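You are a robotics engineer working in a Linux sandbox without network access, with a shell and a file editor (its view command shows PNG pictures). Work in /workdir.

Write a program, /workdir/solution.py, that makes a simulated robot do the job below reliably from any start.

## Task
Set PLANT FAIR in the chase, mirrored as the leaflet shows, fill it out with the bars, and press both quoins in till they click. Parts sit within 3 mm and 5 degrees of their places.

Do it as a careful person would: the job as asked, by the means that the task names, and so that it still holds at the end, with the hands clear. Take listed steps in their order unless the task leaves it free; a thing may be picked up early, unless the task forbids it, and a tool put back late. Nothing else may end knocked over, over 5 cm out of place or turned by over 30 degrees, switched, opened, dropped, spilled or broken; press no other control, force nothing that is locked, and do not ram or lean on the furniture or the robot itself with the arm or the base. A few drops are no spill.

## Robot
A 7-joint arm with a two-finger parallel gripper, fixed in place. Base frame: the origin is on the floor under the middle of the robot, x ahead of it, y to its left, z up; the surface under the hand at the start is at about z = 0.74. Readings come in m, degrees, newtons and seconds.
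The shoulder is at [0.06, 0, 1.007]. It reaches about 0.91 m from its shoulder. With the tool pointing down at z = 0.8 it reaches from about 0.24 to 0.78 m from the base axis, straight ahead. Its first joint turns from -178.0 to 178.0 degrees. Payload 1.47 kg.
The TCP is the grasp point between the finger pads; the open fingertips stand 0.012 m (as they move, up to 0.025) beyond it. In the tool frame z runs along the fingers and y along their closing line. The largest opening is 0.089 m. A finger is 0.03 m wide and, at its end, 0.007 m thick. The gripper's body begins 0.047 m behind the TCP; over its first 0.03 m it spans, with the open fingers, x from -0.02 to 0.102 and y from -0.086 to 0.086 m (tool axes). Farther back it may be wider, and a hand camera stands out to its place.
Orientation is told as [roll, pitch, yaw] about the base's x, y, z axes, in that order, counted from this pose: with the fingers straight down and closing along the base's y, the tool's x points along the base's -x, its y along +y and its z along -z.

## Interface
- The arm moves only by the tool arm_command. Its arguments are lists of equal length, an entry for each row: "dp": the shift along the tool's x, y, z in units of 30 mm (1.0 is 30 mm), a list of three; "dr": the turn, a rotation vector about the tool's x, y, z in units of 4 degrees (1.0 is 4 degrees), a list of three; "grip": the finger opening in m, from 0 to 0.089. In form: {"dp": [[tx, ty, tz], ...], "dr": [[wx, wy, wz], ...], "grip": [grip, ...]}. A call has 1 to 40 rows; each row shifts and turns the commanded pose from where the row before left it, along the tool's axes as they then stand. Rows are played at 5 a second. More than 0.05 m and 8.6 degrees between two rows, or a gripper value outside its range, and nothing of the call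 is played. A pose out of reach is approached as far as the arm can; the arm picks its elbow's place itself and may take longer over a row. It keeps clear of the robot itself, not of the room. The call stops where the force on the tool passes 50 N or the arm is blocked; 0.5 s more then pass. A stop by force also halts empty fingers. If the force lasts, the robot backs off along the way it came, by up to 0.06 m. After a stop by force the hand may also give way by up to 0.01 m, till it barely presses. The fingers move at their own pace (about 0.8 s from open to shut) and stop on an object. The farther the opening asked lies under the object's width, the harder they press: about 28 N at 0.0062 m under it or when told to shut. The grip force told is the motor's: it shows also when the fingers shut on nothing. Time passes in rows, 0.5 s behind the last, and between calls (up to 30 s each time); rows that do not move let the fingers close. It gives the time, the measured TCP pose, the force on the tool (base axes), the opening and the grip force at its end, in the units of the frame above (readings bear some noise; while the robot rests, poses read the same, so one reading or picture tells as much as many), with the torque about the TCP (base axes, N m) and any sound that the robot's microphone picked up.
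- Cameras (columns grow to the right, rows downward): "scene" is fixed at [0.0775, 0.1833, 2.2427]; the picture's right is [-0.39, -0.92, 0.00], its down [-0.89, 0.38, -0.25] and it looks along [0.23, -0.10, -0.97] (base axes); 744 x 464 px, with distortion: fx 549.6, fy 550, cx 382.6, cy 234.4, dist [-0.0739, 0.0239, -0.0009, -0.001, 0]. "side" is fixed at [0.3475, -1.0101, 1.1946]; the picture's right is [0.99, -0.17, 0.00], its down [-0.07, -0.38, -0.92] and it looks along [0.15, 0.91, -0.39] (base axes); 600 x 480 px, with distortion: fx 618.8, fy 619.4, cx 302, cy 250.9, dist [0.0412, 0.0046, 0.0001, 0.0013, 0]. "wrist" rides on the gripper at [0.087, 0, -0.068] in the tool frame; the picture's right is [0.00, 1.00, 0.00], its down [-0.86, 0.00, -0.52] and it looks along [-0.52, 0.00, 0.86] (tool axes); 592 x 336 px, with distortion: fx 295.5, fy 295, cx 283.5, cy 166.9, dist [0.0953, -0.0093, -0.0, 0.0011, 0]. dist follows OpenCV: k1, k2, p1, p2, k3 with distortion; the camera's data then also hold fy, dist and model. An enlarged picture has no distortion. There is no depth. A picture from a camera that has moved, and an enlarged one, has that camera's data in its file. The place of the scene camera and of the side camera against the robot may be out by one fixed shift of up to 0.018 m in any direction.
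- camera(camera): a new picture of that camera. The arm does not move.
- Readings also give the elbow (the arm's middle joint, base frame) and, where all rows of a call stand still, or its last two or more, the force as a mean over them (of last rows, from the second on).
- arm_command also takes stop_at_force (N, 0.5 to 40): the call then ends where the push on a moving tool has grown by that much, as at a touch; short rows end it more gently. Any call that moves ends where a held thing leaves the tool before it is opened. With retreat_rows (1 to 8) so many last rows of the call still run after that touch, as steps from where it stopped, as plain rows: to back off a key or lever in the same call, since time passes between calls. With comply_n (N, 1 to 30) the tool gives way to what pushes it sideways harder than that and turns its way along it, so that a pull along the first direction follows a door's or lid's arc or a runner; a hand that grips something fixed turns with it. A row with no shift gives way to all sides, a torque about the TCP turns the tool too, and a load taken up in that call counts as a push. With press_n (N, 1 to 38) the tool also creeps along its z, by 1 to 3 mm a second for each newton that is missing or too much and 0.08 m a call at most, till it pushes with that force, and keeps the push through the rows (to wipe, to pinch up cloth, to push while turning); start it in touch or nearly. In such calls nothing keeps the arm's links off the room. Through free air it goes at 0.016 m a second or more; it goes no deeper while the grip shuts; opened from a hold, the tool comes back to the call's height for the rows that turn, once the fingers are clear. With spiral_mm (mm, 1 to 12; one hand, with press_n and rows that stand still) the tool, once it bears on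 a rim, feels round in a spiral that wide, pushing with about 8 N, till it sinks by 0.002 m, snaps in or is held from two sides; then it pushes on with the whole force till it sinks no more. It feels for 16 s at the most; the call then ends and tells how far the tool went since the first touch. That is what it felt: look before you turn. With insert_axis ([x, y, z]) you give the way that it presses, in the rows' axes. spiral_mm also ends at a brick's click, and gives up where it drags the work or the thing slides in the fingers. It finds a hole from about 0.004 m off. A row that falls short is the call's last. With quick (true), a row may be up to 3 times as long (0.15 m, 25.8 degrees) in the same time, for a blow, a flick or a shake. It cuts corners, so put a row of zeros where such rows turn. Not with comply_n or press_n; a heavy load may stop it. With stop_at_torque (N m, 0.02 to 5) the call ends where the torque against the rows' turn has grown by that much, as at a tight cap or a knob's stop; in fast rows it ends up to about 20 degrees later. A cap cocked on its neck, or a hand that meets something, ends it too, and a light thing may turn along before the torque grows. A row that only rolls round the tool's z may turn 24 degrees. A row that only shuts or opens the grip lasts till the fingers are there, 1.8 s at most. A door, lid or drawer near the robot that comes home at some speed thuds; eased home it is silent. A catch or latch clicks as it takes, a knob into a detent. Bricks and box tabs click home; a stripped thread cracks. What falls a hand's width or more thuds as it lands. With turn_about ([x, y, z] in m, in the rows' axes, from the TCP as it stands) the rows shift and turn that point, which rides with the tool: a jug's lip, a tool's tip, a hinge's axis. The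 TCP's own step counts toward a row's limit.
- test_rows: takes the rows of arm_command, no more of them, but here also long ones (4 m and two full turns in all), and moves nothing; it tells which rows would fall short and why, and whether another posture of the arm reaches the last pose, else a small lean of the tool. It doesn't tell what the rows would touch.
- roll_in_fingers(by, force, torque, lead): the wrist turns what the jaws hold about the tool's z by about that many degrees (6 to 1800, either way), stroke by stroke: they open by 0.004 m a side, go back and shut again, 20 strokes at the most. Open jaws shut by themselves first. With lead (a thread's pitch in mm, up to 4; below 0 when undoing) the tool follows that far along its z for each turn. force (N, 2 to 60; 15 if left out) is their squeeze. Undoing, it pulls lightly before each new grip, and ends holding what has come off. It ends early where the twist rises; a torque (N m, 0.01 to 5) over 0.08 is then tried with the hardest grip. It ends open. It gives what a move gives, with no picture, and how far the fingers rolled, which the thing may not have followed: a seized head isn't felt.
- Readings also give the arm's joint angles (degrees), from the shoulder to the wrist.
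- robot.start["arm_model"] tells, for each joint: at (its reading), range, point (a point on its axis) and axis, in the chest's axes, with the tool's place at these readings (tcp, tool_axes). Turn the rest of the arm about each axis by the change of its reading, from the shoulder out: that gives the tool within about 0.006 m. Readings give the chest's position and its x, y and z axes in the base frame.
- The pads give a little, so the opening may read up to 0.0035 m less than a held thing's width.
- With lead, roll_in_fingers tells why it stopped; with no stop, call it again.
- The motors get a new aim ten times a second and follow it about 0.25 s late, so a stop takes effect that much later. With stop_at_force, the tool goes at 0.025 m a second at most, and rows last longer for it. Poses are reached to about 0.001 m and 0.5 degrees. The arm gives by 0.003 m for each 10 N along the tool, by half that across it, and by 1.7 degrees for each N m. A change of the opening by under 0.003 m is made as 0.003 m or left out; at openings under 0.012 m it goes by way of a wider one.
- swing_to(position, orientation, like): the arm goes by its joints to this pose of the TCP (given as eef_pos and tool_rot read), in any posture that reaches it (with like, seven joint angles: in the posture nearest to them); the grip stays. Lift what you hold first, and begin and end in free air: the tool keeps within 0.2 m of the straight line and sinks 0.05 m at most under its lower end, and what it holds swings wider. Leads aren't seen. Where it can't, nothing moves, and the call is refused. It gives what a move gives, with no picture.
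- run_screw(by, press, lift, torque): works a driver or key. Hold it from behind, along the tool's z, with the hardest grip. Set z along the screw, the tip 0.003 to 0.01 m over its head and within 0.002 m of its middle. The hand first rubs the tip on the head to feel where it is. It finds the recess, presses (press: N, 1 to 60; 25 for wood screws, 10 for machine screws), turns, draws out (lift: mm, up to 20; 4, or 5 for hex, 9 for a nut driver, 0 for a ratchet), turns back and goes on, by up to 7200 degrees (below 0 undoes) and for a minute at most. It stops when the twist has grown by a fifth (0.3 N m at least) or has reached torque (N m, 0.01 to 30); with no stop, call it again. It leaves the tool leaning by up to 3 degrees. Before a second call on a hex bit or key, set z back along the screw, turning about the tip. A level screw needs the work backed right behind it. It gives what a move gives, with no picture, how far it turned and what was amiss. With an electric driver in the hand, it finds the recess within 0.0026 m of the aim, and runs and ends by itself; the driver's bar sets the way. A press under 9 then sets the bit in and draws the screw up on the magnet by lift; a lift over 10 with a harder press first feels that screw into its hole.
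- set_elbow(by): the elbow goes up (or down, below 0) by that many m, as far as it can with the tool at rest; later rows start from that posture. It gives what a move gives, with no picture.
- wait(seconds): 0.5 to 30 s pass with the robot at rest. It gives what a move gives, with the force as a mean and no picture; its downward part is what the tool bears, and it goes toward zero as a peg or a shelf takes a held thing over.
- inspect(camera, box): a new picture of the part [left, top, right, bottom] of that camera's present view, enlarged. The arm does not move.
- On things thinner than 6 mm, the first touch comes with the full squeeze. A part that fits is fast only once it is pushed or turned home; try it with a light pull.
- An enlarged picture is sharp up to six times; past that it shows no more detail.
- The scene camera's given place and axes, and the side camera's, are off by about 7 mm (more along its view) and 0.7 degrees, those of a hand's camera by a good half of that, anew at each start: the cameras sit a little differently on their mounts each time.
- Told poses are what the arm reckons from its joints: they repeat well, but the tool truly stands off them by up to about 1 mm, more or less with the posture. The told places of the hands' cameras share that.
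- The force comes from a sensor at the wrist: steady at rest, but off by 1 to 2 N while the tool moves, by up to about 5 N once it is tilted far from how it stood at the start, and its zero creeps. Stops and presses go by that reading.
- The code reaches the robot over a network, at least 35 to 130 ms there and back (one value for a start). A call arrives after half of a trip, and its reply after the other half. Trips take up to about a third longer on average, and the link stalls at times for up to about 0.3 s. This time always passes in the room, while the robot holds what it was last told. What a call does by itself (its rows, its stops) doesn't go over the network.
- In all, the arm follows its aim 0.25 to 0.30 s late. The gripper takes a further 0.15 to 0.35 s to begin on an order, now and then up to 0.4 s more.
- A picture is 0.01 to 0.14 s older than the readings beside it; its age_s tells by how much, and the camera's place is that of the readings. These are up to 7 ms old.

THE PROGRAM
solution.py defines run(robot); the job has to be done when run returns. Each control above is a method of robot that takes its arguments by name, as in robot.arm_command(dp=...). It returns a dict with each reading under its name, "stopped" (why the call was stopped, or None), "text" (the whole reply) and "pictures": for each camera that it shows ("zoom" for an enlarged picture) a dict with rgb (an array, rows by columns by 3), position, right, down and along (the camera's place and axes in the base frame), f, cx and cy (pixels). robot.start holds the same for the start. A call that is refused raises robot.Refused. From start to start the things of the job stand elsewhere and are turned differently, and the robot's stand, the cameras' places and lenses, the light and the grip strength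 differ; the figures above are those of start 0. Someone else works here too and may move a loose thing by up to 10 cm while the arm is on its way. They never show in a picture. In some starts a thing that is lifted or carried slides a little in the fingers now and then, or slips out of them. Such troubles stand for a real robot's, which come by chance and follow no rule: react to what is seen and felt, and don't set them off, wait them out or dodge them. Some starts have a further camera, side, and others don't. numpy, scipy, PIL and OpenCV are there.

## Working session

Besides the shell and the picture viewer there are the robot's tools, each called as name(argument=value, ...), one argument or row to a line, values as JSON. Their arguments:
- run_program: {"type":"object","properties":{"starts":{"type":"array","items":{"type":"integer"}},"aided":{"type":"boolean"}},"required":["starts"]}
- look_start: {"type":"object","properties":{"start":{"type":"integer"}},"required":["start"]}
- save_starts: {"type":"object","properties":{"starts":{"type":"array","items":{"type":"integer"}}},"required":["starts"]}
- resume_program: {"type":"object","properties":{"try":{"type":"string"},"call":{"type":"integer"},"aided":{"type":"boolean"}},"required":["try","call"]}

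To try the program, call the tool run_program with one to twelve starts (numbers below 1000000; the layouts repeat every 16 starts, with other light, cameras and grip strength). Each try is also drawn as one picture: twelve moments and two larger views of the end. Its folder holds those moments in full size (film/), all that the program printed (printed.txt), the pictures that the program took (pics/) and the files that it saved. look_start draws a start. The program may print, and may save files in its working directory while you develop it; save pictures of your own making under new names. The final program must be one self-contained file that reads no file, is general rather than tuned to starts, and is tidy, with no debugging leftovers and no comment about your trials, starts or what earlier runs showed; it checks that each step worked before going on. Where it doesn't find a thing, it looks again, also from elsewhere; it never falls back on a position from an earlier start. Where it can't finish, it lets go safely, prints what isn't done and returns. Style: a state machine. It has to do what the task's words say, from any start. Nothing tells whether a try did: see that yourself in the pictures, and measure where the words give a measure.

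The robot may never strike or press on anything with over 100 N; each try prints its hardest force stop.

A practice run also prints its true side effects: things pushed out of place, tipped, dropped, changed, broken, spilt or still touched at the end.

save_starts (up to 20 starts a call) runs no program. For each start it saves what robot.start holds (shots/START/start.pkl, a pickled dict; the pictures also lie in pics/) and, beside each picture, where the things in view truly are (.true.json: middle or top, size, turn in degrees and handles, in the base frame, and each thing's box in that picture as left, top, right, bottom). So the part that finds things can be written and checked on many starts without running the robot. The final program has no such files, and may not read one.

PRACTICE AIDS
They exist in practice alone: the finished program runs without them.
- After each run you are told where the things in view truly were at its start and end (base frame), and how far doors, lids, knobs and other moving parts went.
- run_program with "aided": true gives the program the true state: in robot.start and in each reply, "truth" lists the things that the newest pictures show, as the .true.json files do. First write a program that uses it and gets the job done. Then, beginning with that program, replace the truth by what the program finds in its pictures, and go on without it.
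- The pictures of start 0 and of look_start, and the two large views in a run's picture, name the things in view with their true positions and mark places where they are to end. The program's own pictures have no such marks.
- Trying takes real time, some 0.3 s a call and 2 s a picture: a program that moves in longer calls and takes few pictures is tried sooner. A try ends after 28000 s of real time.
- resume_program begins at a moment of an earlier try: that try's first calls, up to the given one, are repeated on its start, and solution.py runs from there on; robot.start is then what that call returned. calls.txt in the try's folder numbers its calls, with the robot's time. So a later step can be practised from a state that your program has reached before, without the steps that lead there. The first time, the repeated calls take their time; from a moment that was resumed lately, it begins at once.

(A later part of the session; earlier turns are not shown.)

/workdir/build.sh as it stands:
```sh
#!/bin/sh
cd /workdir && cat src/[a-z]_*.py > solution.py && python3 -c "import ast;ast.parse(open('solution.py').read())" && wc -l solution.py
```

```bash
cd /workdir && cat src/d_arm.py src/e_plan.py
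```

```text
# --------------------------------------------------------------------------------------- arm

SHOULDER = np.array([60.0, 0.0, 1007.0])
ARM_LENGTH, WRIST_BACK, WRIST_ASIDE = 648.8, 246.8, 76.0
OPEN, FINGER_WIDE = 89.0, 30.0
FINGER_BACK = ((6.6, 0), (6.6, 8), (13.2, 8.3), (13.2, 16), (14, 24), (16, 28), (26, 42))    # (thick, from the tip)
LENS = np.array([87.0, 0.0, -68.0])
FAR_BOX, HELD_BOX = [104, 0, 464, 204], [28, 0, 556, 300]       # ahead of the fingers; with them
SIGHT = 21.0        # the middle of FAR_BOX lies this far off the fingers' direction
INNER = (380, 580)  # between these distances from the shoulder the hand can turn freely
HIGH = 950.0        # and at this height it is well over the parts
DOWN = np.diag([1.0, -1.0, -1.0, 1.0])


class Setback(Exception):
    """A step hasn't worked, and the table has to be looked at again."""


def fingertips(opening):
    """How far the fingers reach beyond the TCP."""
    return np.interp(opening, (0, 12, 20, 30, 45, 60, 75, 89), (24.3, 25.3, 25.2, 25.0, 23.7, 21.2, 17.3, 12.3))


def hand(position, yaw, tilt=0.0):
    """The TCP's pose with the camera toward yaw, and the fingers leaning that way by tilt."""
    return flat(*position, yaw) @ frame(turn=(0, -tilt, 0)) @ DOWN


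def raised(pose, by):
    return flat(0, 0, by) @ pose


def around_shoulder(radius, bearing, z):
    return SHOULDER * (1, 1, 0) + radius * heading(bearing) + z * UP


def to_polar(pose):
    """Radius, bearing and height of the TCP; the hand's twist against the arm; its lean outward and sideways."""
    offset = pose[:2, 3] - SHOULDER[:2]
    local = flat(0, 0, 0, -angle_of(offset)) @ pose
    lean = np.degrees(np.arccos(np.clip(-local[2, 2], -1, 1))) * heading(angle_of(local[:2, 2]))
    twist = yaw_of(frame(turn=np.cross(UP, lean)) @ local)
    return np.array([np.linalg.norm(offset), angle_of(offset), pose[2, 3], twist, *lean[:2]])


def from_polar(radius, bearing, z, twist, outward, sideways):
    return (flat(*around_shoulder(radius, bearing, z), bearing) @ frame(turn=(sideways, -outward, 0))
            @ flat(0, 0, 0, twist) @ DOWN)


def reachable(pose, spare=4.0):
    wrist = apply(pose, (0, 0, -WRIST_BACK)) - SHOULDER
    along = wrist @ pose[:3, 2]
    stretch = np.hypot(along, np.sqrt(wrist @ wrist - along ** 2) - WRIST_ASIDE)
    twist, lean = abs(to_polar(pose)[3]), np.linalg.norm(to_polar(pose)[4:])
    return stretch < ARM_LENGTH - spare and np.linalg.norm(wrist[:2]) > 240 and twist < 165 - 0.7 * lean


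def way(start, goal, pace, eased=True):
    """Poses from start to goal that go around the shoulder, at most pace apart."""
    a, b = to_polar(start), to_polar(goal)
    change = b - a
    length = np.linalg.norm(change[:3] * (1, np.radians(max(a[0], b[0])), 1))
    turn = abs(change[1] + change[3]) + np.linalg.norm(change[4:]) + np.radians(abs(change[1])) * np.linalg.norm(b[4:])
    count = int(np.ceil(max(length / pace, turn / 8.2) * (1.25 if eased else 1)))
    shares = np.arange(1, count + 1) / max(count, 1)
    if eased:
        shares -= 0.25 * np.sin(2 * np.pi * shares) / (2 * np.pi)
    return [from_polar(*(a + share * change)) for share in shares]


def viewpoint(point, pose, distance):
    """The pose, turned like this one, from which the camera has this point in the middle of FAR_BOX."""
    sight = LENS + distance * np.array([-np.sin(np.radians(SIGHT)), 0, np.cos(np.radians(SIGHT))])
    return frame(point - apply(pose, sight)) @ pose


class Arm:
    def __init__(self, robot):
        self.robot = robot
        self.opening = OPEN
        self.mount = np.eye(4)
        self.note(robot.start)

    def note(self, reply):
        self.reply = reply
        self.pose = frame(1000 * np.array(reply['eef_pos']))
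        self.pose[:3, :3] = Rotation.from_euler('xyz', reply['tool_rot'], degrees=True).as_matrix() * (-1, 1, -1)
        self.aim = self.pose
        self.width = 1000 * reply['gripper_width']

    def swing(self, pose):
        """Goes there by the joints, into the posture with the elbow up."""
        angles = Rotation.from_matrix(pose[:3, :3] * (-1, 1, -1)).as_euler('xyz', degrees=True)
        _, bearing, _, twist, _, _ = to_polar(pose).tolist()
        self.note(self.robot.swing_to(position=(pose[:3, 3] / 1000).tolist(), orientation=angles.tolist(),
                                      like=[bearing, 0, 0, 110, 0, 55, -twist]))
        if self.reply['stopped']:
            raise Setback(self.reply['stopped'])

    def play(self, poses, rest=0, **options):
        """Goes through these poses, one for each row; tells whether it got to the last.

        The arm ends each move a little off its aim, so over short moves the aim is taken as a running mean.
        """
        poses = [self.aim] + poses
        steps = [inverse(a) @ b for a, b in zip(poses, poses[1:])] + [np.eye(4)] * rest
        for first in range(0, len(steps), 40):
            rows = steps[first:first + 40]
            self.note(self.robot.arm_command(dp=[(row[:3, 3] / 30).tolist() for row in rows],
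                                             dr=[(turn_of(row) / 4).tolist() for row in rows],
                                             grip=[self.opening / 1000] * len(rows), **options))
            if self.reply['stopped'] or any('out of reach' in key for key in self.reply):
                return False
        miss = inverse(poses[-1]) @ self.pose
        if sum(np.linalg.norm(step[:3, 3]) for step in steps) < 60 and np.linalg.norm(miss[:3, 3]) < 2.5:
            self.aim = poses[-1] @ frame(0.4 * miss[:3, 3], 0.4 * turn_of(miss)) if len(poses) > 1 else poses[0]
        return True

    def move(self, *goals, pace=48, rest=0):
        """Goes through free air."""
        poses = [self.aim]
        for goal in goals:
            poses += way(poses[-1], goal, pace)
        if not self.play(poses[1:], rest):
            raise Setback(self.reply['stopped'] or 'a pose is out of reach')

    def travel(self, goal):
        """Takes the empty hand there; it turns and sweeps round only high up and well short of the leaflet."""
        start, end = (from_polar(np.clip(radius, *INNER), bearing, max(z, HIGH), twist, 0, 0)
                      for radius, bearing, z, twist, _, _ in map(to_polar, (self.pose, goal)))
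        self.move(start)
        self.swing(end)
        self.move(goal, rest=2)

    def feel(self, goal, force=4.0, pace=4.0, rest=0):
        """Goes slowly till it touches something; tells whether the way was free."""
        return self.play(way(self.aim, goal, pace, eased=False), rest, stop_at_force=force)

    def grip(self, opening):
        self.opening = float(np.clip(opening, 0, OPEN))
        self.play([], rest=5)

    def look(self, box=FAR_BOX):
        return View(self.robot.inspect(camera='wrist', box=box)['pictures']['zoom'], self.mount)


# ---------------------------------------------------------------------------------- planning

@dataclass(eq=False)
class Slot:
    """A part's place in the chase, and how it gets there."""
    name: str
    place: np.ndarray       # in the chase's frame
    tips: float             # the fingertips' height over the part's foot in the grip
    floor: float            # the height over the bed that they keep, to clear the neighbours
    entry: tuple = (0, 0)   # the part is let down this far beside its place,
    sill: float = 0         # goes sideways with its foot at least this high,
    drop: tuple = (0, 0)    # and is let go this far from its place, to be pushed the rest of the way
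    part: Part = None       # what sits there
    tries: int = 0


def forme():
    """The places in the leaflet's order; the type keeps to the head and the left, so that the last bars go in."""
    over_bars, over_type = BAR_HIGH + 1.3, TYPE_HIGH + 1

    def row(x, names):
        edges = 67 - np.cumsum([0] + [TYPE_WIDTHS[name] for name in names])
        return [Slot(name, flat(x + 0.8, y + 0.6), 12, over_bars, (-2, -2))
                for name, y in zip(names, (edges[1:] + edges[:-1]) / 2)]
    return [Slot('long metal bar', flat(57.85, 0, 0, 90), 3, 0, (-19, 0), drop=(-19, 0)),
            Slot('short metal bar', flat(-12.4, 80.3), 3, 0, (0, -19), drop=(0, -19)),
            *row(23.5, 'TNALP'),
            Slot('reglet', flat(-3.1, -3.4, 0, 90), 3, 0, (-19, -2), drop=(-19, 0)),
            *row(-31.5, ['flower', *'RIAF', 'flower']),
            Slot('long wooden bar', flat(-60.1, -3.4, 0, 90), 9.5, over_type, (-2.5, -2), 18.5),
            Slot('short wooden bar', flat(-12.3, -82.8), 9.5, over_type, (0, -2.5), 18.5),
            Slot('long quoin', flat(-78.0, 0, 0, 90), 7, over_bars),
            Slot('short quoin', flat(0, -100.6), 7, over_bars)]


@dataclass(eq=False)
class Grasp:
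    purpose: str            # 'set', 'fetch' or 'turn'
    part: Part
    hold: np.ndarray        # the TCP's pose in the part's frame
    width: float
    opening: float = OPEN
    after: np.ndarray = None    # for a turn: the TCP's pose at its end, in the part's frame before it
    shut: np.ndarray = None     # for a fetch: the hold once the fingers have squared the part up

    def pose(self):
        return self.part.pose @ self.hold


def hand_points(opening):
    """Points on the underside of the fingers, the gripper and the wrist, in the tool's frame."""
    tip = fingertips(opening)
    points = [(x, side * (opening / 2 + share * thick), tip - back) for x in np.linspace(-15, 15, 7)
              for side in (-1, 1) for thick, back in FINGER_BACK for share in (0, 0.5, 1)]
    points += itertools.product(np.linspace(-20, 102, 6), np.linspace(-86, 86, 7), (-47, -77))
    points += [55 * heading(angle) + z * UP for angle in range(0, 360, 45) for z in (-100, -160, -220)]
    return np.array(points)


def on_floor(pose, width, floor):
    """This pose, raised or lowered till the lowest corner of the fingers is at this height."""
    tips = corners((-FINGER_WIDE / 2, -width / 2, fingertips(width)), (FINGER_WIDE / 2, width / 2, fingertips(width)))
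    return raised(pose, floor - apply(pose, tips)[:, 2].min())


def pinch(point, yaw, tilt, width, at):
    """The pose that has this point at[0] along the pads and at[1] up from the fingertips."""
    return hand(point, yaw, tilt) @ frame((-at[0], 0, at[1] - fingertips(width)))


def under(points, heights):
    rows, columns = np.clip(np.rint(points[:, :2] - MAP_CORNER).astype(int), 0, np.array(MAP_SIZE) - 1).T
    return heights[rows, columns]


class Planner:
    """Chooses grasps and free spots from the heights of all that is on the table."""

    def __init__(self, fixtures, table, others, part):
        self.table, self.part = table, part
        self.others = fixtures.copy()
        for other in others:
            self.others = self.with_part(other)
        self.all = cv2.dilate(self.with_part(part), np.ones((4, 4)))
        self.others = cv2.dilate(self.others, np.ones((4, 4)))

    def with_part(self, part):
        heights = np.zeros_like(self.others)
        paint(heights, part.footprint(), part.top() - self.table)
        return np.maximum(heights, self.others)

    def clear(self, points, heights):
        return np.all(points[:, 2] - self.table > under(points, heights) + 0.9)

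    def feasible(self, grasp):
        """Whether the hand gets to this grasp and can shut; sets the opening to come with."""
        pose = grasp.pose()
        if not (reachable(pose) and self.clear(apply(pose, hand_points(grasp.width)), self.others)):
            return False
        for opening in np.minimum(grasp.width + np.array([12, 9, 6, 18, 26, 36, 48, 62]), OPEN):
            points = hand_points(opening)
            if all(self.clear(apply(pose, points - back * UP), self.all) for back in (0, 12, 25, 50)):
                grasp.opening = opening
                return True
        return False

    def grasp_to_set(self, slot, chase):
        """An upright grasp with which the part can go straight to its place."""
        shape, grasps = self.part.shape, []
        for side in (0, 180):
            if shape.name in GLYPHS:    # along the block, the fingers short of its left neighbour
                width, yaw, point = shape.size[0], side + 90, (0, min(0, (shape.size[1] - FINGER_WIDE) / 2 - 1.5), 0)
            else:                       # across the bar, with one end in the camera's view
                width, yaw, point = shape.size[1], side, max(0, shape.size[0] / 2 - 76) * heading(side)
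            hold = on_floor(hand(point, yaw), width, slot.tips)
            if reachable(chase @ slot.place @ hold):
                grasps += [Grasp('set', Part(shape, self.part.pose @ flat(0, 0, 0, turn)), hold, width)
                           for turn in ((0, 180) if shape.two_way else (0,))]

        def twisting(grasp):
            here, there = to_polar(grasp.pose())[3], to_polar(chase @ slot.place @ grasp.hold)[3]
            return abs(here - there) + abs(here)
        return next(filter(self.feasible, sorted(grasps, key=twisting)), None)

    def grasp_to_fetch(self):
        """Any grasp that lifts the part, the straighter the better."""
        size, options = self.part.shape.size, []
        for across, side, skew, tilt, share in itertools.product(
                (0, 1), (0, 180), range(-60, 61, 10), (0, 12, 22, 30, 38, 45), (0, -0.12, 0.12, -0.25, 0.25)):
            if size[across] < 50:
                cost = tilt / 30 + abs(skew) / 10 + abs(share) * (20 if self.part.shape.colour == 'metal' else 8)
                options.append((cost, across, side + 90 * (1 - across), skew, tilt, share))
        for _, across, yaw, skew, tilt, share in sorted(options):
            point, width = self.part.shape.middle + share * size * (across, 1 - across, 0), size[across]
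            hold, shut = (on_floor(pinch(point, yaw + turn, tilt, width, (-min(tilt / 5, 6), 6)), width, 2.5)
                          for turn in (skew, 0))
            grasp = Grasp('fetch', self.part, hold, width, shut=shut)
            if self.feasible(grasp):
                return grasp
        return None

    def grasp_to_turn(self):
        """A grasp by the ends that rolls a toppled part most of the way back onto its foot."""
        shape = self.part.shape
        axis = shape.upright / 90
        width = abs(shape.size @ axis)
        grasps = []
        for yaw in (angle_of(axis) + 90, angle_of(axis) - 90):
            tilts = (-20, 52) if np.cross(heading(yaw), UP) @ axis > 0 else (52, -20)
            holds = [on_floor(pinch(shape.middle, yaw, tilt, width, (-7, 2)), width, 1.5) for tilt in tilts]
            grasp = Grasp('turn', self.part, holds[0], width, after=holds[1])
            end = self.part.pose @ grasp.after
            if reachable(end) and self.clear(apply(end, hand_points(OPEN)), self.others):
                grasps.append(grasp)
        return next(filter(self.feasible, grasps), None) if self.has_room(self.part, 15) else None

    def has_room(self, part, margin):
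        outline = part.footprint(margin)
        shares = np.linspace(0, 1, 30)[:, None, None]
        points = outline[0] + shares * (outline[1] - outline[0]) + shares.swapaxes(0, 1) * (outline[3] - outline[0])
        return not under(points.reshape(-1, 3), self.others).any()

    def spot(self, pose, held, width):
        """Where the hand, now at this pose, can set the held part down with room all round it."""
        polar = to_polar(pose)
        if np.linalg.norm(polar[4:]) < 5:
            polar[3] = wrap(polar[3] - yaw_of(pose @ held) + polar[1], 180)
        spots = [from_polar(radius, bearing, *polar[2:]) for radius in range(400, 641, 20) for bearing in range(-60, 61, 3)]
        spots.sort(key=lambda spot: np.linalg.norm(spot[:3, 3] - pose[:3, 3]))
        for margin, spot in itertools.product((32, 20), spots):
            if (self.has_room(Part(self.part.shape, spot @ held), margin) and reachable(spot, 30)
                    and self.clear(apply(raised(spot, 1), hand_points(width + 20)), self.others)):
                return spot
        return None
```

```bash
cd /workdir && cat src/f_job.py src/z_dev.py
```

```text
# ------------------------------------------------------------------------------------ the job

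TABLE = 740.0           # roughly; the fingers feel for the true height
CARRY = 42.0            # a carried part's foot keeps this far over the table
RETRIES = ((0, 0), (-0.8, -0.8), (0.8, 0.8), (-0.8, 0.8), (0.8, -0.8), (-1.6, -1.6), (1.6, 1.6))
LOOK = 310.0            # from the camera to a part that it looks at


class Job:
    """The state machine: each state does one step, checks it, and returns the next state."""

    def __init__(self, robot):
        self.arm = Arm(robot)
        self.slots = forme()
        self.table, self.grey, self.chase, self.fixtures = TABLE, None, None, None
        self.parts, self.surveys, self.setbacks = [], 0, 0
        self.slot = self.grasp = self.planner = self.held = None

    def run(self, state):
        while state:
            trace(self, state)
            try:
                state = state()
            except (Setback, self.arm.robot.Refused) as trouble:
                print('Setback:', trouble)
                say('SETBACK', trouble)
                self.setbacks += 1
                state = self.recover if self.setbacks < 8 else None

    # -- looking

    def over(self, point, height=430):
        """The pose from which the camera looks down at this point, as steeply as the arm's reach allows."""
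        radius, bearing = to_polar(frame(point))[:2]
        slant = np.arctan2(np.clip(radius, 300, 830) - np.clip(radius, 420, 690), height)
        middle = around_shoulder(np.clip(radius, 300, 830), bearing, self.table)
        return viewpoint(middle, hand(middle, bearing, SIGHT + np.degrees(slant)), height / np.cos(slant))

    def view_from(self, pose, box=FAR_BOX):
        self.arm.move(pose, rest=2)
        return self.arm.look(box)

    def survey(self):
        """Views of the whole table, each time from a little elsewhere."""
        shift = (0, 9, -9)[self.surveys % 3]
        self.surveys += 1
        stations = ((360, 0), (360, 42), (590, 50), (800, 42), (800, 14), (590, 17), (590, -17), (800, -14), (800, -42),
                    (590, -50), (360, -42))
        views = []
        for radius, bearing in stations:
            go = self.arm.swing if views else self.arm.travel
            go(self.over(around_shoulder(radius, bearing + shift, self.table)))
            views.append(self.arm.look())
        return views

    def take_stock(self, views):
        survey = Survey(views, self.table, self.grey)
        self.parts = survey.find_parts(self.chase)
        self.fixtures = survey.fixtures(self.chase, self.parts)
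        say('stock', len(self.parts), sorted(p.shape.name[:9] for p in self.parts))

    def look_again(self, point):
        """Brings the parts around this point up to date."""
        self.arm.travel(self.over(point))
        view = self.arm.look()
        found = [part for part in Survey([view], self.table, self.grey).find_parts(self.chase)
                 if view.shows(view.project(part.footprint(5))).all()]
        self.parts = found + [part for part in self.parts if not view.shows(view.project(part.footprint(10))).all()
                              and all(other.distance(part.pose[:, 3]) > 10 for other in found)]
        say('  again', [(p.shape.name, p.shape.upright is None) for p in found])

    def look_at_held(self):
        """Measures whether the part has slid in the fingers; tells whether it was seen there."""
        arm, shape = self.arm, self.grasp.part.shape
        view, expected = arm.look(HELD_BOX), arm.pose @ self.held
        across = np.abs(self.held[1, :3]) > 0.7
        say('  chase', [(round(s, 2), (inverse(self.chase) @ p)[:2, 3], round(yaw_of(inverse(self.chase) @ p), 2)) for p, s in [fit_edges(view, CHASE, self.chase, (0.7, 0.7, 0, 0, 0, 0.2))]])
        best, least = expected, 0.1 + fit_edges(view, shape, expected, (0.3, 0.3, 0.3, 0, 0, 0))[1]
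        for wide in (2, 6):
            pose, score = fit_edges(view, shape, expected, np.r_[np.where(across, 0.3, wide), np.where(across, wide, 0)])
            slide = inverse(expected) @ pose
            say('  held', least - 0.1, score, agreement(view, shape, pose), slide[:3, 3], turn_of(slide), arm.width)
            if score > least:
                best, least = pose, score
        self.held = inverse(arm.pose) @ best
        return agreement(view, shape, best) > 0.55

    # -- states

    def begin(self):
        self.arm.swing(self.over(around_shoulder(420, 0, TABLE)))
        return self.find_chase

    def find_chase(self):
        self.views = self.survey()
        survey = Survey(self.views, self.table)
        self.grey, self.chase = survey.grey, survey.find_chase()
        if self.chase is not None:
            return self.calibrate
        return self.find_chase if self.surveys < 3 else self.finish

    def calibrate(self):
        """Measures the chase and the camera's seat on the hand, by touch and from several sides."""
        arm, middle, yaw = self.arm, self.chase[:3, 3], yaw_of(self.chase)
        far, near = [], []
        for aside, twist, tilt, distance in ((-130, 0, 28, 420), (130, 0, 28, 420), (-20, 90, 0, 320), (20, -90, 0, 320)):
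            arm.swing(viewpoint(apply(self.chase, (0, aside, 0)), hand(middle, yaw + twist, tilt), distance))
            far.append(arm.look(HELD_BOX))
        arm.opening = 0.0
        arm.move(on_floor(hand(middle, yaw - 90), 0, middle[2] + 35))
        touched = not arm.feel(raised(arm.pose, -28)) or not arm.feel(raised(arm.pose, -20), 3, 0.8)
        middle = np.append(middle[:2], arm.pose[2, 3] - fingertips(0))
        arm.move(raised(arm.pose, 40))
        for twist in (-90, 0, 90):
            near.append(self.view_from(on_floor(hand(middle + 15 * heading(yaw + twist), yaw + twist), 0, middle[2] + 40),
                                       HELD_BOX))
        arm.opening = OPEN
        chase = flat(*middle, yaw)
        for views, spread in ((far, (7, 7, 5, 0.5, 0.5, 2)), (far + near, (1, 1, 0.7, 0.2, 0.2, 0.3))):
            found = resect(views, chase, spread)
            if not (touched and found):
                return self.find_chase if self.surveys < 3 else self.finish
            arm.mount, chase = found
            for view in far + near + self.views:
                view.pose = view.told @ arm.mount
        self.chase, self.table = chase, middle[2] - BED_HIGH
        self.take_stock(self.views)
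        return self.choose

    def search(self):
        self.take_stock(self.survey())
        return self.choose

    def choose(self):
        """Takes the next empty place, a part for it and a grasp."""
        self.slot = slot = next((slot for slot in self.slots if slot.part is None), None)
        if slot is None:
            return self.finish
        slot.tries += 1
        if slot.tries > 6:
            return self.finish
        for part in sorted((part for part in self.parts if part.shape.name == slot.name),
                           key=lambda part: part.distance(SHOULDER)):
            others = [other for other in self.parts + [s.part for s in self.slots if s.part] if other is not part]
            self.planner = planner = Planner(self.fixtures, self.table, others, part)
            self.grasp = (planner.grasp_to_set(slot, self.chase) if part.shape.upright is None
                          else planner.grasp_to_turn()) or planner.grasp_to_fetch()
            if self.grasp:
                say(slot.name, self.grasp.purpose, to_polar(self.grasp.pose()), self.grasp.opening)
                return self.approach
        return self.search

    def approach(self):
        """Looks at the part from over its grasp."""
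        arm, part = self.arm, self.grasp.part
        middle = apply(part.pose, part.shape.middle)
        pose = viewpoint(middle, self.grasp.pose(), LOOK)
        arm.opening = OPEN
        arm.travel(pose if reachable(pose, 15) else self.over(middle, LOOK))
        view = arm.look()
        shapes = [shape for shape in RESTING if shape.name == part.shape.name]
        _, seen = identify(view, shapes, part.pose, (1.5, 1.5, 0, 0, 0, 1.5), self.grey)
        say('  seen', _, agreement(view, seen.shape, seen.pose), (inverse(part.pose) @ seen.pose)[:3, 3], part.turn_to(seen.pose))
        if agreement(view, seen.shape, seen.pose) < 0.55:
            self.look_again(middle)
            return self.choose
        if seen.shape is not part.shape or abs(part.turn_to(seen.pose)) > 10:
            self.planner.part.shape, self.planner.part.pose = seen.shape, seen.pose
            return self.choose
        part.pose = seen.pose
        return self.pick

    def pick(self):
        arm, grasp = self.arm, self.grasp
        pose = grasp.pose()
        ready = pose @ frame((0, 0, 30 / pose[2, 2]))
        arm.opening = grasp.opening
        if np.linalg.norm(turn_of(inverse(arm.pose) @ pose)) > 15:
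            arm.travel(ready)
        else:
            arm.move(ready, rest=2)
        if not arm.feel(pose, rest=2):
            raise Setback(f'the fingers met something on the way to the {self.slot.name}')
        arm.grip(0)
        say('  grip', arm.width, grasp.width, (inverse(pose) @ arm.pose)[:3, 3], arm.reply['force'])
        if abs(arm.width - grasp.width) > 3:
            raise Setback(f'the fingers missed the {self.slot.name}')
        expected = arm.pose @ inverse(grasp.hold if grasp.shut is None else grasp.shut)
        expected = flat(*expected[:2, 3], grasp.part.pose[2, 3], yaw_of(expected))
        view, shape = arm.look(HELD_BOX), grasp.part.shape
        across = np.abs(expected[:2, :2].T @ arm.pose[:2, 1]) > 0.7
        seen, score = fit_edges(view, shape, expected, (*np.where(across, 0.3, 1.5), 0, 0, 0, 0))
        say('  gripped', score, agreement(view, shape, seen), (inverse(expected) @ seen)[:3, 3])
        if agreement(view, shape, seen) < 0.55:
            raise Setback(f'the {self.slot.name} is not as it should be in the fingers')
        self.picked, self.held = arm.pose, inverse(arm.pose) @ seen
        self.parts.remove(self.planner.part)
        return {'set': self.carry, 'fetch': self.set_aside, 'turn': self.turn_over}[grasp.purpose]

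    def bring(self, goal):
        """Carries the held part to over this pose, turning it well away from the leaflet."""
        arm = self.arm
        ends = [raised(pose, self.table + CARRY - (pose @ self.held)[2, 3]) for pose in (arm.pose, goal)]
        inner = [from_polar(np.clip(polar[0], *INNER), *polar[1:]) for polar in map(to_polar, ends)]
        arm.move(ends[0], pace=15)
        arm.move(*inner, ends[1], pace=30, rest=2)
        self.check_grip()

    def check_grip(self):
        if self.arm.width < self.grasp.width - 4:
            raise Setback(f'the {self.slot.name} has slipped out')

    def let_go(self, extra):
        """Opens the fingers and draws them back."""
        arm = self.arm
        arm.grip(arm.width + extra)
        arm.move(arm.pose @ frame((0, 0, 35 / arm.pose[2, 2])), pace=15)
        arm.opening, self.held = OPEN, None

    def set_aside(self):
        """Puts the held part on a free spot within easy reach."""
        arm = self.arm
        spot = self.planner.spot(self.picked, self.held, arm.width)
        if spot is None:
            spot = self.picked
        self.bring(spot)
        free = arm.feel(raised(spot, 3), 3) and arm.feel(raised(spot, 0.3), 3, 1)
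        say('  aside', to_polar(spot), free, (arm.pose @ self.held)[:3, 3], turn_of(arm.pose @ self.held))
        point = (arm.pose @ self.held)[:3, 3]
        self.let_go(14)
        self.look_again(point)
        return self.choose

    def turn_over(self):
        arm, grasp = self.arm, self.grasp
        end = grasp.part.pose @ grasp.after
        arm.move(raised(arm.pose, 25), raised(end, 25), raised(end, 8), pace=15)
        self.check_grip()
        free = arm.feel(end, 3, 1.5)
        say('  turned', free, (inverse(end) @ arm.pose)[:3, 3])
        self.let_go(12)
        self.look_again(grasp.part.pose[:3, 3])
        return self.choose

    def goal(self, offset, foot):
        """The TCP's pose that holds the part this far beside its place and this high over the bed."""
        return self.chase @ flat(*offset, foot) @ self.slot.place @ inverse(self.held)

    def carry(self):
        """Brings the part over its place and looks how it sits in the fingers."""
        self.bring(self.goal(self.slot.entry, 0))
        if not self.look_at_held():
            return self.set_aside
        return self.insert

    def insert(self):
        """Lets the part down, trying a little to each side if it catches, and lets go of it."""
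        arm, slot = self.arm, self.slot
        level = self.goal(slot.entry, 0)
        foot = max(0.4, (on_floor(level, arm.width, self.chase[2, 3] + slot.floor) - level)[2, 3])
        sill = max(foot, slot.sill)
        for shift in RETRIES:
            entry = np.add(slot.entry, shift)
            arm.move(self.goal(entry, 26), rest=2)
            free = arm.feel(self.goal(entry, sill), 3, 2.5, rest=2)
            at = inverse(self.chase) @ arm.pose @ self.held
            say('  down', free, foot, at[:3, 3] - slot.place[:3, 3], turn_of(inverse(slot.place) @ at), arm.reply['force'])
            if at[2, 3] < sill + 1.5:
                break
        else:
            return self.set_aside
        if slot.entry != slot.drop:
            arm.feel(self.goal(slot.drop, sill), 5, 1, rest=2)
        if sill > foot:
            arm.feel(self.goal(slot.drop, foot), 3, 1, rest=2)
        at = inverse(self.chase) @ arm.pose @ self.held
        say('  at', at[:3, 3] - slot.place[:3, 3], turn_of(inverse(slot.place) @ at), arm.reply['force'], bool(arm.reply['stopped']))
        self.let_go(5)
        if any(slot.drop):
            self.push(np.sign(-np.array(slot.drop)), np.linalg.norm(slot.drop))
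        return self.check

    def push(self, direction, length):
        """Pushes the part home with the sides of both fingers."""
        arm, slot = self.arm, self.slot
        shape, direction = SHAPES[slot.name], np.append(direction, 0)
        back = abs(shape.size @ (direction @ slot.place[:3, :3])) / 2 + FINGER_WIDE / 2
        yaw = yaw_of(self.chase) + angle_of(direction)
        arm.opening = 45.0

        def behind(gap, height):
            point = apply(self.chase, slot.place[:3, 3] - (back + gap) * direction)
            return on_floor(hand(point, yaw), arm.opening, point[2] + height)
        arm.move(behind(length + 5, 35), rest=3)
        if arm.feel(behind(length + 5, 3)):
            free = arm.feel(behind(3, 3), 5, 3) and arm.feel(behind(0, 3), 4, 0.7, rest=2)
            say('  push', free, (inverse(self.chase) @ arm.pose)[:3, 3] - (inverse(self.chase) @ behind(0, 3))[:3, 3], arm.reply['force'])
        away = frame(self.chase[:3, :3] @ (-3 * direction)) @ arm.pose
        arm.move(away, raised(away, 35), pace=15)
        arm.opening = OPEN

    def check(self):
        """Looks whether the part sits in its place."""
        slot, shape = self.slot, SHAPES[self.slot.name]
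        place = self.chase @ slot.place
        view = self.view_from(viewpoint(apply(place, shape.size * UP), self.arm.pose, LOOK))
        tops = shape.from_above()
        pose, score = fit_edges(view, tops, place, (1, 1, 0, 0, 0, 1))
        off = inverse(self.chase) @ pose
        say('  check', score, agreement(view, tops, pose), off[:3, 3] - slot.place[:3, 3], wrap(yaw_of(off) - yaw_of(slot.place)))
        slot.part = Part(shape, pose)
        return self.lock if shape.colour == 'brass' else self.choose

    def lock(self):
        """Presses the quoin down till it clicks."""
        arm, place = self.arm, self.chase @ self.slot.place
        arm.opening = 0.0
        arm.move(on_floor(hand(place[:3, 3], yaw_of(arm.pose)), 0, place[2, 3] + 36), rest=2)
        arm.feel(raised(arm.pose, -22), 3, 1.5)
        say('  touch', arm.pose[2, 3] - fingertips(0) - place[2, 3], arm.reply['force'])
        for force in (12, 24, 36):
            arm.play([], rest=10, press_n=force)
            say('  press', arm.pose[2, 3] - fingertips(0) - place[2, 3], arm.reply['force'], arm.reply['text'].split('chest axes')[-1][60:])
        arm.move(raised(arm.pose, 40), pace=15)
        arm.opening = OPEN
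        return self.choose

    def recover(self):
        self.let_go(10)
        return self.search

    def finish(self):
        self.arm.travel(self.over(self.chase[:3, 3], 320))
        self.arm.look()
        missing = [slot.name for slot in self.slots if slot.part is None]
        print('Not done: ' + ', '.join(missing) if missing else 'The forme is set and locked.')
        return None


def run(robot):
    job = Job(robot)
    job.run(job.begin)




# ---- development only
import pickle
DEBUG=[]; LOG=[]; LINES=[]
np.set_printoptions(precision=2,suppress=True,linewidth=200,legacy='1.25' if np.__version__[0]=='2' else False)
class Rec:
    def __init__(s,r): s.r=r; s.start=r.start; s.Refused=r.Refused; s.n=0; s.t=0; LOG.append(('start',{},{k:v for k,v in r.start.items() if k!='pictures'}))
    def __getattr__(s,n):
        def f(**k):
            r=getattr(s.r,n)(**k); s.n+=1; s.t=r.get('time',s.t); LOG.append((n,k,r))
            if r.get('stopped') and 'changed by as much' not in r['stopped']: say('   !!',r['stopped'])
            for key in r:
                if 'reach' in key or 'sound' in key or 'heard' in key or 'microphone' in key: say('   !!',key,r[key])
            return r
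        return f
def say(*a):
    LINES.append(' '.join(str(round(float(x),2)) if isinstance(x,(float,np.floating)) else str(x) for x in a))
def trace(job,state):
    r=job.arm.robot
    LOG.append(('state',state.__name__,dict(call=r.n,slot=job.slot and job.slot.name,done=[s.part and s.part.pose for s in job.slots],chase=job.chase,mount=job.arm.mount,held=job.held,grey=job.grey,table=job.table,parts=[(p.shape.name,p.shape.upright,p.pose) for p in job.parts],grasp=job.grasp and (job.grasp.purpose,job.grasp.part.shape.name,job.grasp.part.shape.upright,job.grasp.part.pose,job.grasp.hold))))
    if state.__name__ in ('choose','search','recover','finish'): say('#',state.__name__,'call',r.n,'t',r.t,'q',job.arm.reply['joint angles'])
    if r.n>1500: raise RuntimeError('too long')
_run=run
def run(robot):
    import traceback
    try: _run(Rec(robot))
    except Exception: say(traceback.format_exc()); print(traceback.format_exc()[-600:])
    finally:
        pickle.dump(LOG,open('log.pkl','wb')); open('trace.txt','w').write('\n'.join(LINES)+'\n')
```

```bash
cd /workdir && cat dev/ed.py dev/lib.py dev/resume.py; ls runs
```

```text
def sub(path,old,new,count=1):
    path='/workdir/src/'+path
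    s=open(path).read(); assert old in s,(path,old); open(path,'w').write(s.replace(old,new,count))
def between(path,a,b,new):
    path='/workdir/src/'+path
    s=open(path).read(); i=s.index(a); j=s.index(b,i) if b else len(s); open(path,'w').write(s[:i]+new+s[j:])
import glob,pickle,sys,time
sys.path.insert(0,'/workdir/dev')
from util import grid,truth
for f in sorted(glob.glob('/workdir/src/[a-y]_*.py')): exec(compile(open(f).read(),f,'exec'),globals())
np.set_printoptions(precision=2,suppress=True,linewidth=200)
def draw(view,items,s=2):
    im=cv2.resize(view.rgb.astype('uint8'),None,fx=s,fy=s,interpolation=cv2.INTER_CUBIC)
    for shape,pose in items:
        for u in view.project(apply(pose,facing(view,shape,pose)[:,0])):
            cv2.circle(im,tuple((((u+.5)*s-.5)*16).astype(int)),10,(255,0,255),-1,cv2.LINE_AA,4)
    return im
def survey(s):
    L=pickle.load(open(f'/workdir/runs/008_start{s}/log.pkl','rb')); x=pickle.load(open(f'/workdir/dev/cal{s}.pkl','rb'))
    return [View(l['pic'],frame(x[:3],x[3:6])) for l in L], flat(x[6],x[7],748.1,x[8])
DEBUG=[]
def say(*a): pass
def load(run):
    """calls (index = call number) and states"""
    L=pickle.load(open(glob.glob(f'/workdir/runs/{run}*/log.pkl')[0],'rb'))
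    return [l for l in L if l[0]!='state'],[(l[1],l[2]) for l in L if l[0]=='state']
def state_at(S,n): return [s for _,s in S if s['call']<n][-1]
def vw(C,S,n): return View(C[n][2]['pictures']['zoom'],state_at(S,n)['mount'])
def pose_of(r):
    p=frame(1000*np.array(r['eef_pos'])); p[:3,:3]=Rotation.from_euler('xyz',r['tool_rot'],degrees=True).as_matrix()*(-1,1,-1); return p
def show(C,a,b):
    for n in range(a,b):
        k,args,r=C[n]
        if k=='inspect': print(n,'pic'); continue
        print(n,len(args.get('dp',[])),args.get('stop_at_force',''),r['time'],np.array(r['eef_pos'])*1000,r['tool_rot'],'F',r['force'],'M',r['moment'],'w',r['gripper_width'],r['finger_force'],(r['stopped'] or '')[:40])
def surveys(run):
    """each survey of a run: (first call, views, state after)"""
    C,S=load(run); out=[]
    for k,(name,st) in enumerate(S[:-1]):
        if name in('find_chase','search'):
            after=[s for _,s in S[k+1:] if s['chase'] is not None and not np.allclose(s['mount'],np.eye(4))][0]
            out.append((st['call'],[View(C[n][2]['pictures']['zoom'],after['mount']) for n in range(st['call']+1,S[k+1][1]['call']+1) if C[n][0]=='inspect'],after))
    return out
"""resume.py RUN CALL [state] [ndone]: writes solution.py that continues RUN from CALL"""
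exec(open('/workdir/dev/lib.py').read())
import os
C,S=load(sys.argv[1]); call=int(sys.argv[2]); st=[s for _,s in S if s['call']<=call][-1]
done=[p is not None for p in st['done']] if 'done' in st else [k<int(sys.argv[4]) for k in range(18)]
tail=f'''
def _run(robot):
    job=Job(robot); job.chase=np.array({st['chase'].tolist()}); job.arm.mount=np.array({st['mount'].tolist()})
    job.grey=np.array({st['grey'].tolist()}); job.table={float(st['table'])}
    for slot,d in zip(job.slots,{done}):
        if d: slot.part=Part(SHAPES[slot.name],job.chase@slot.place)
    job.run(job.{sys.argv[3] if len(sys.argv)>3 else 'search'})
'''
os.system('/workdir/build.sh'); open('/workdir/solution.py','a').write(tail)
002_start1
003_start1
004_start1
005_start1
006_start1
007_start1
008_start0
008_start1
008_start2
008_start3
008_start4
008_start5
008_start6
008_start7
009_start1
010_start1
011_start1
012_start1
013_start1
014_start1
015_start1
```

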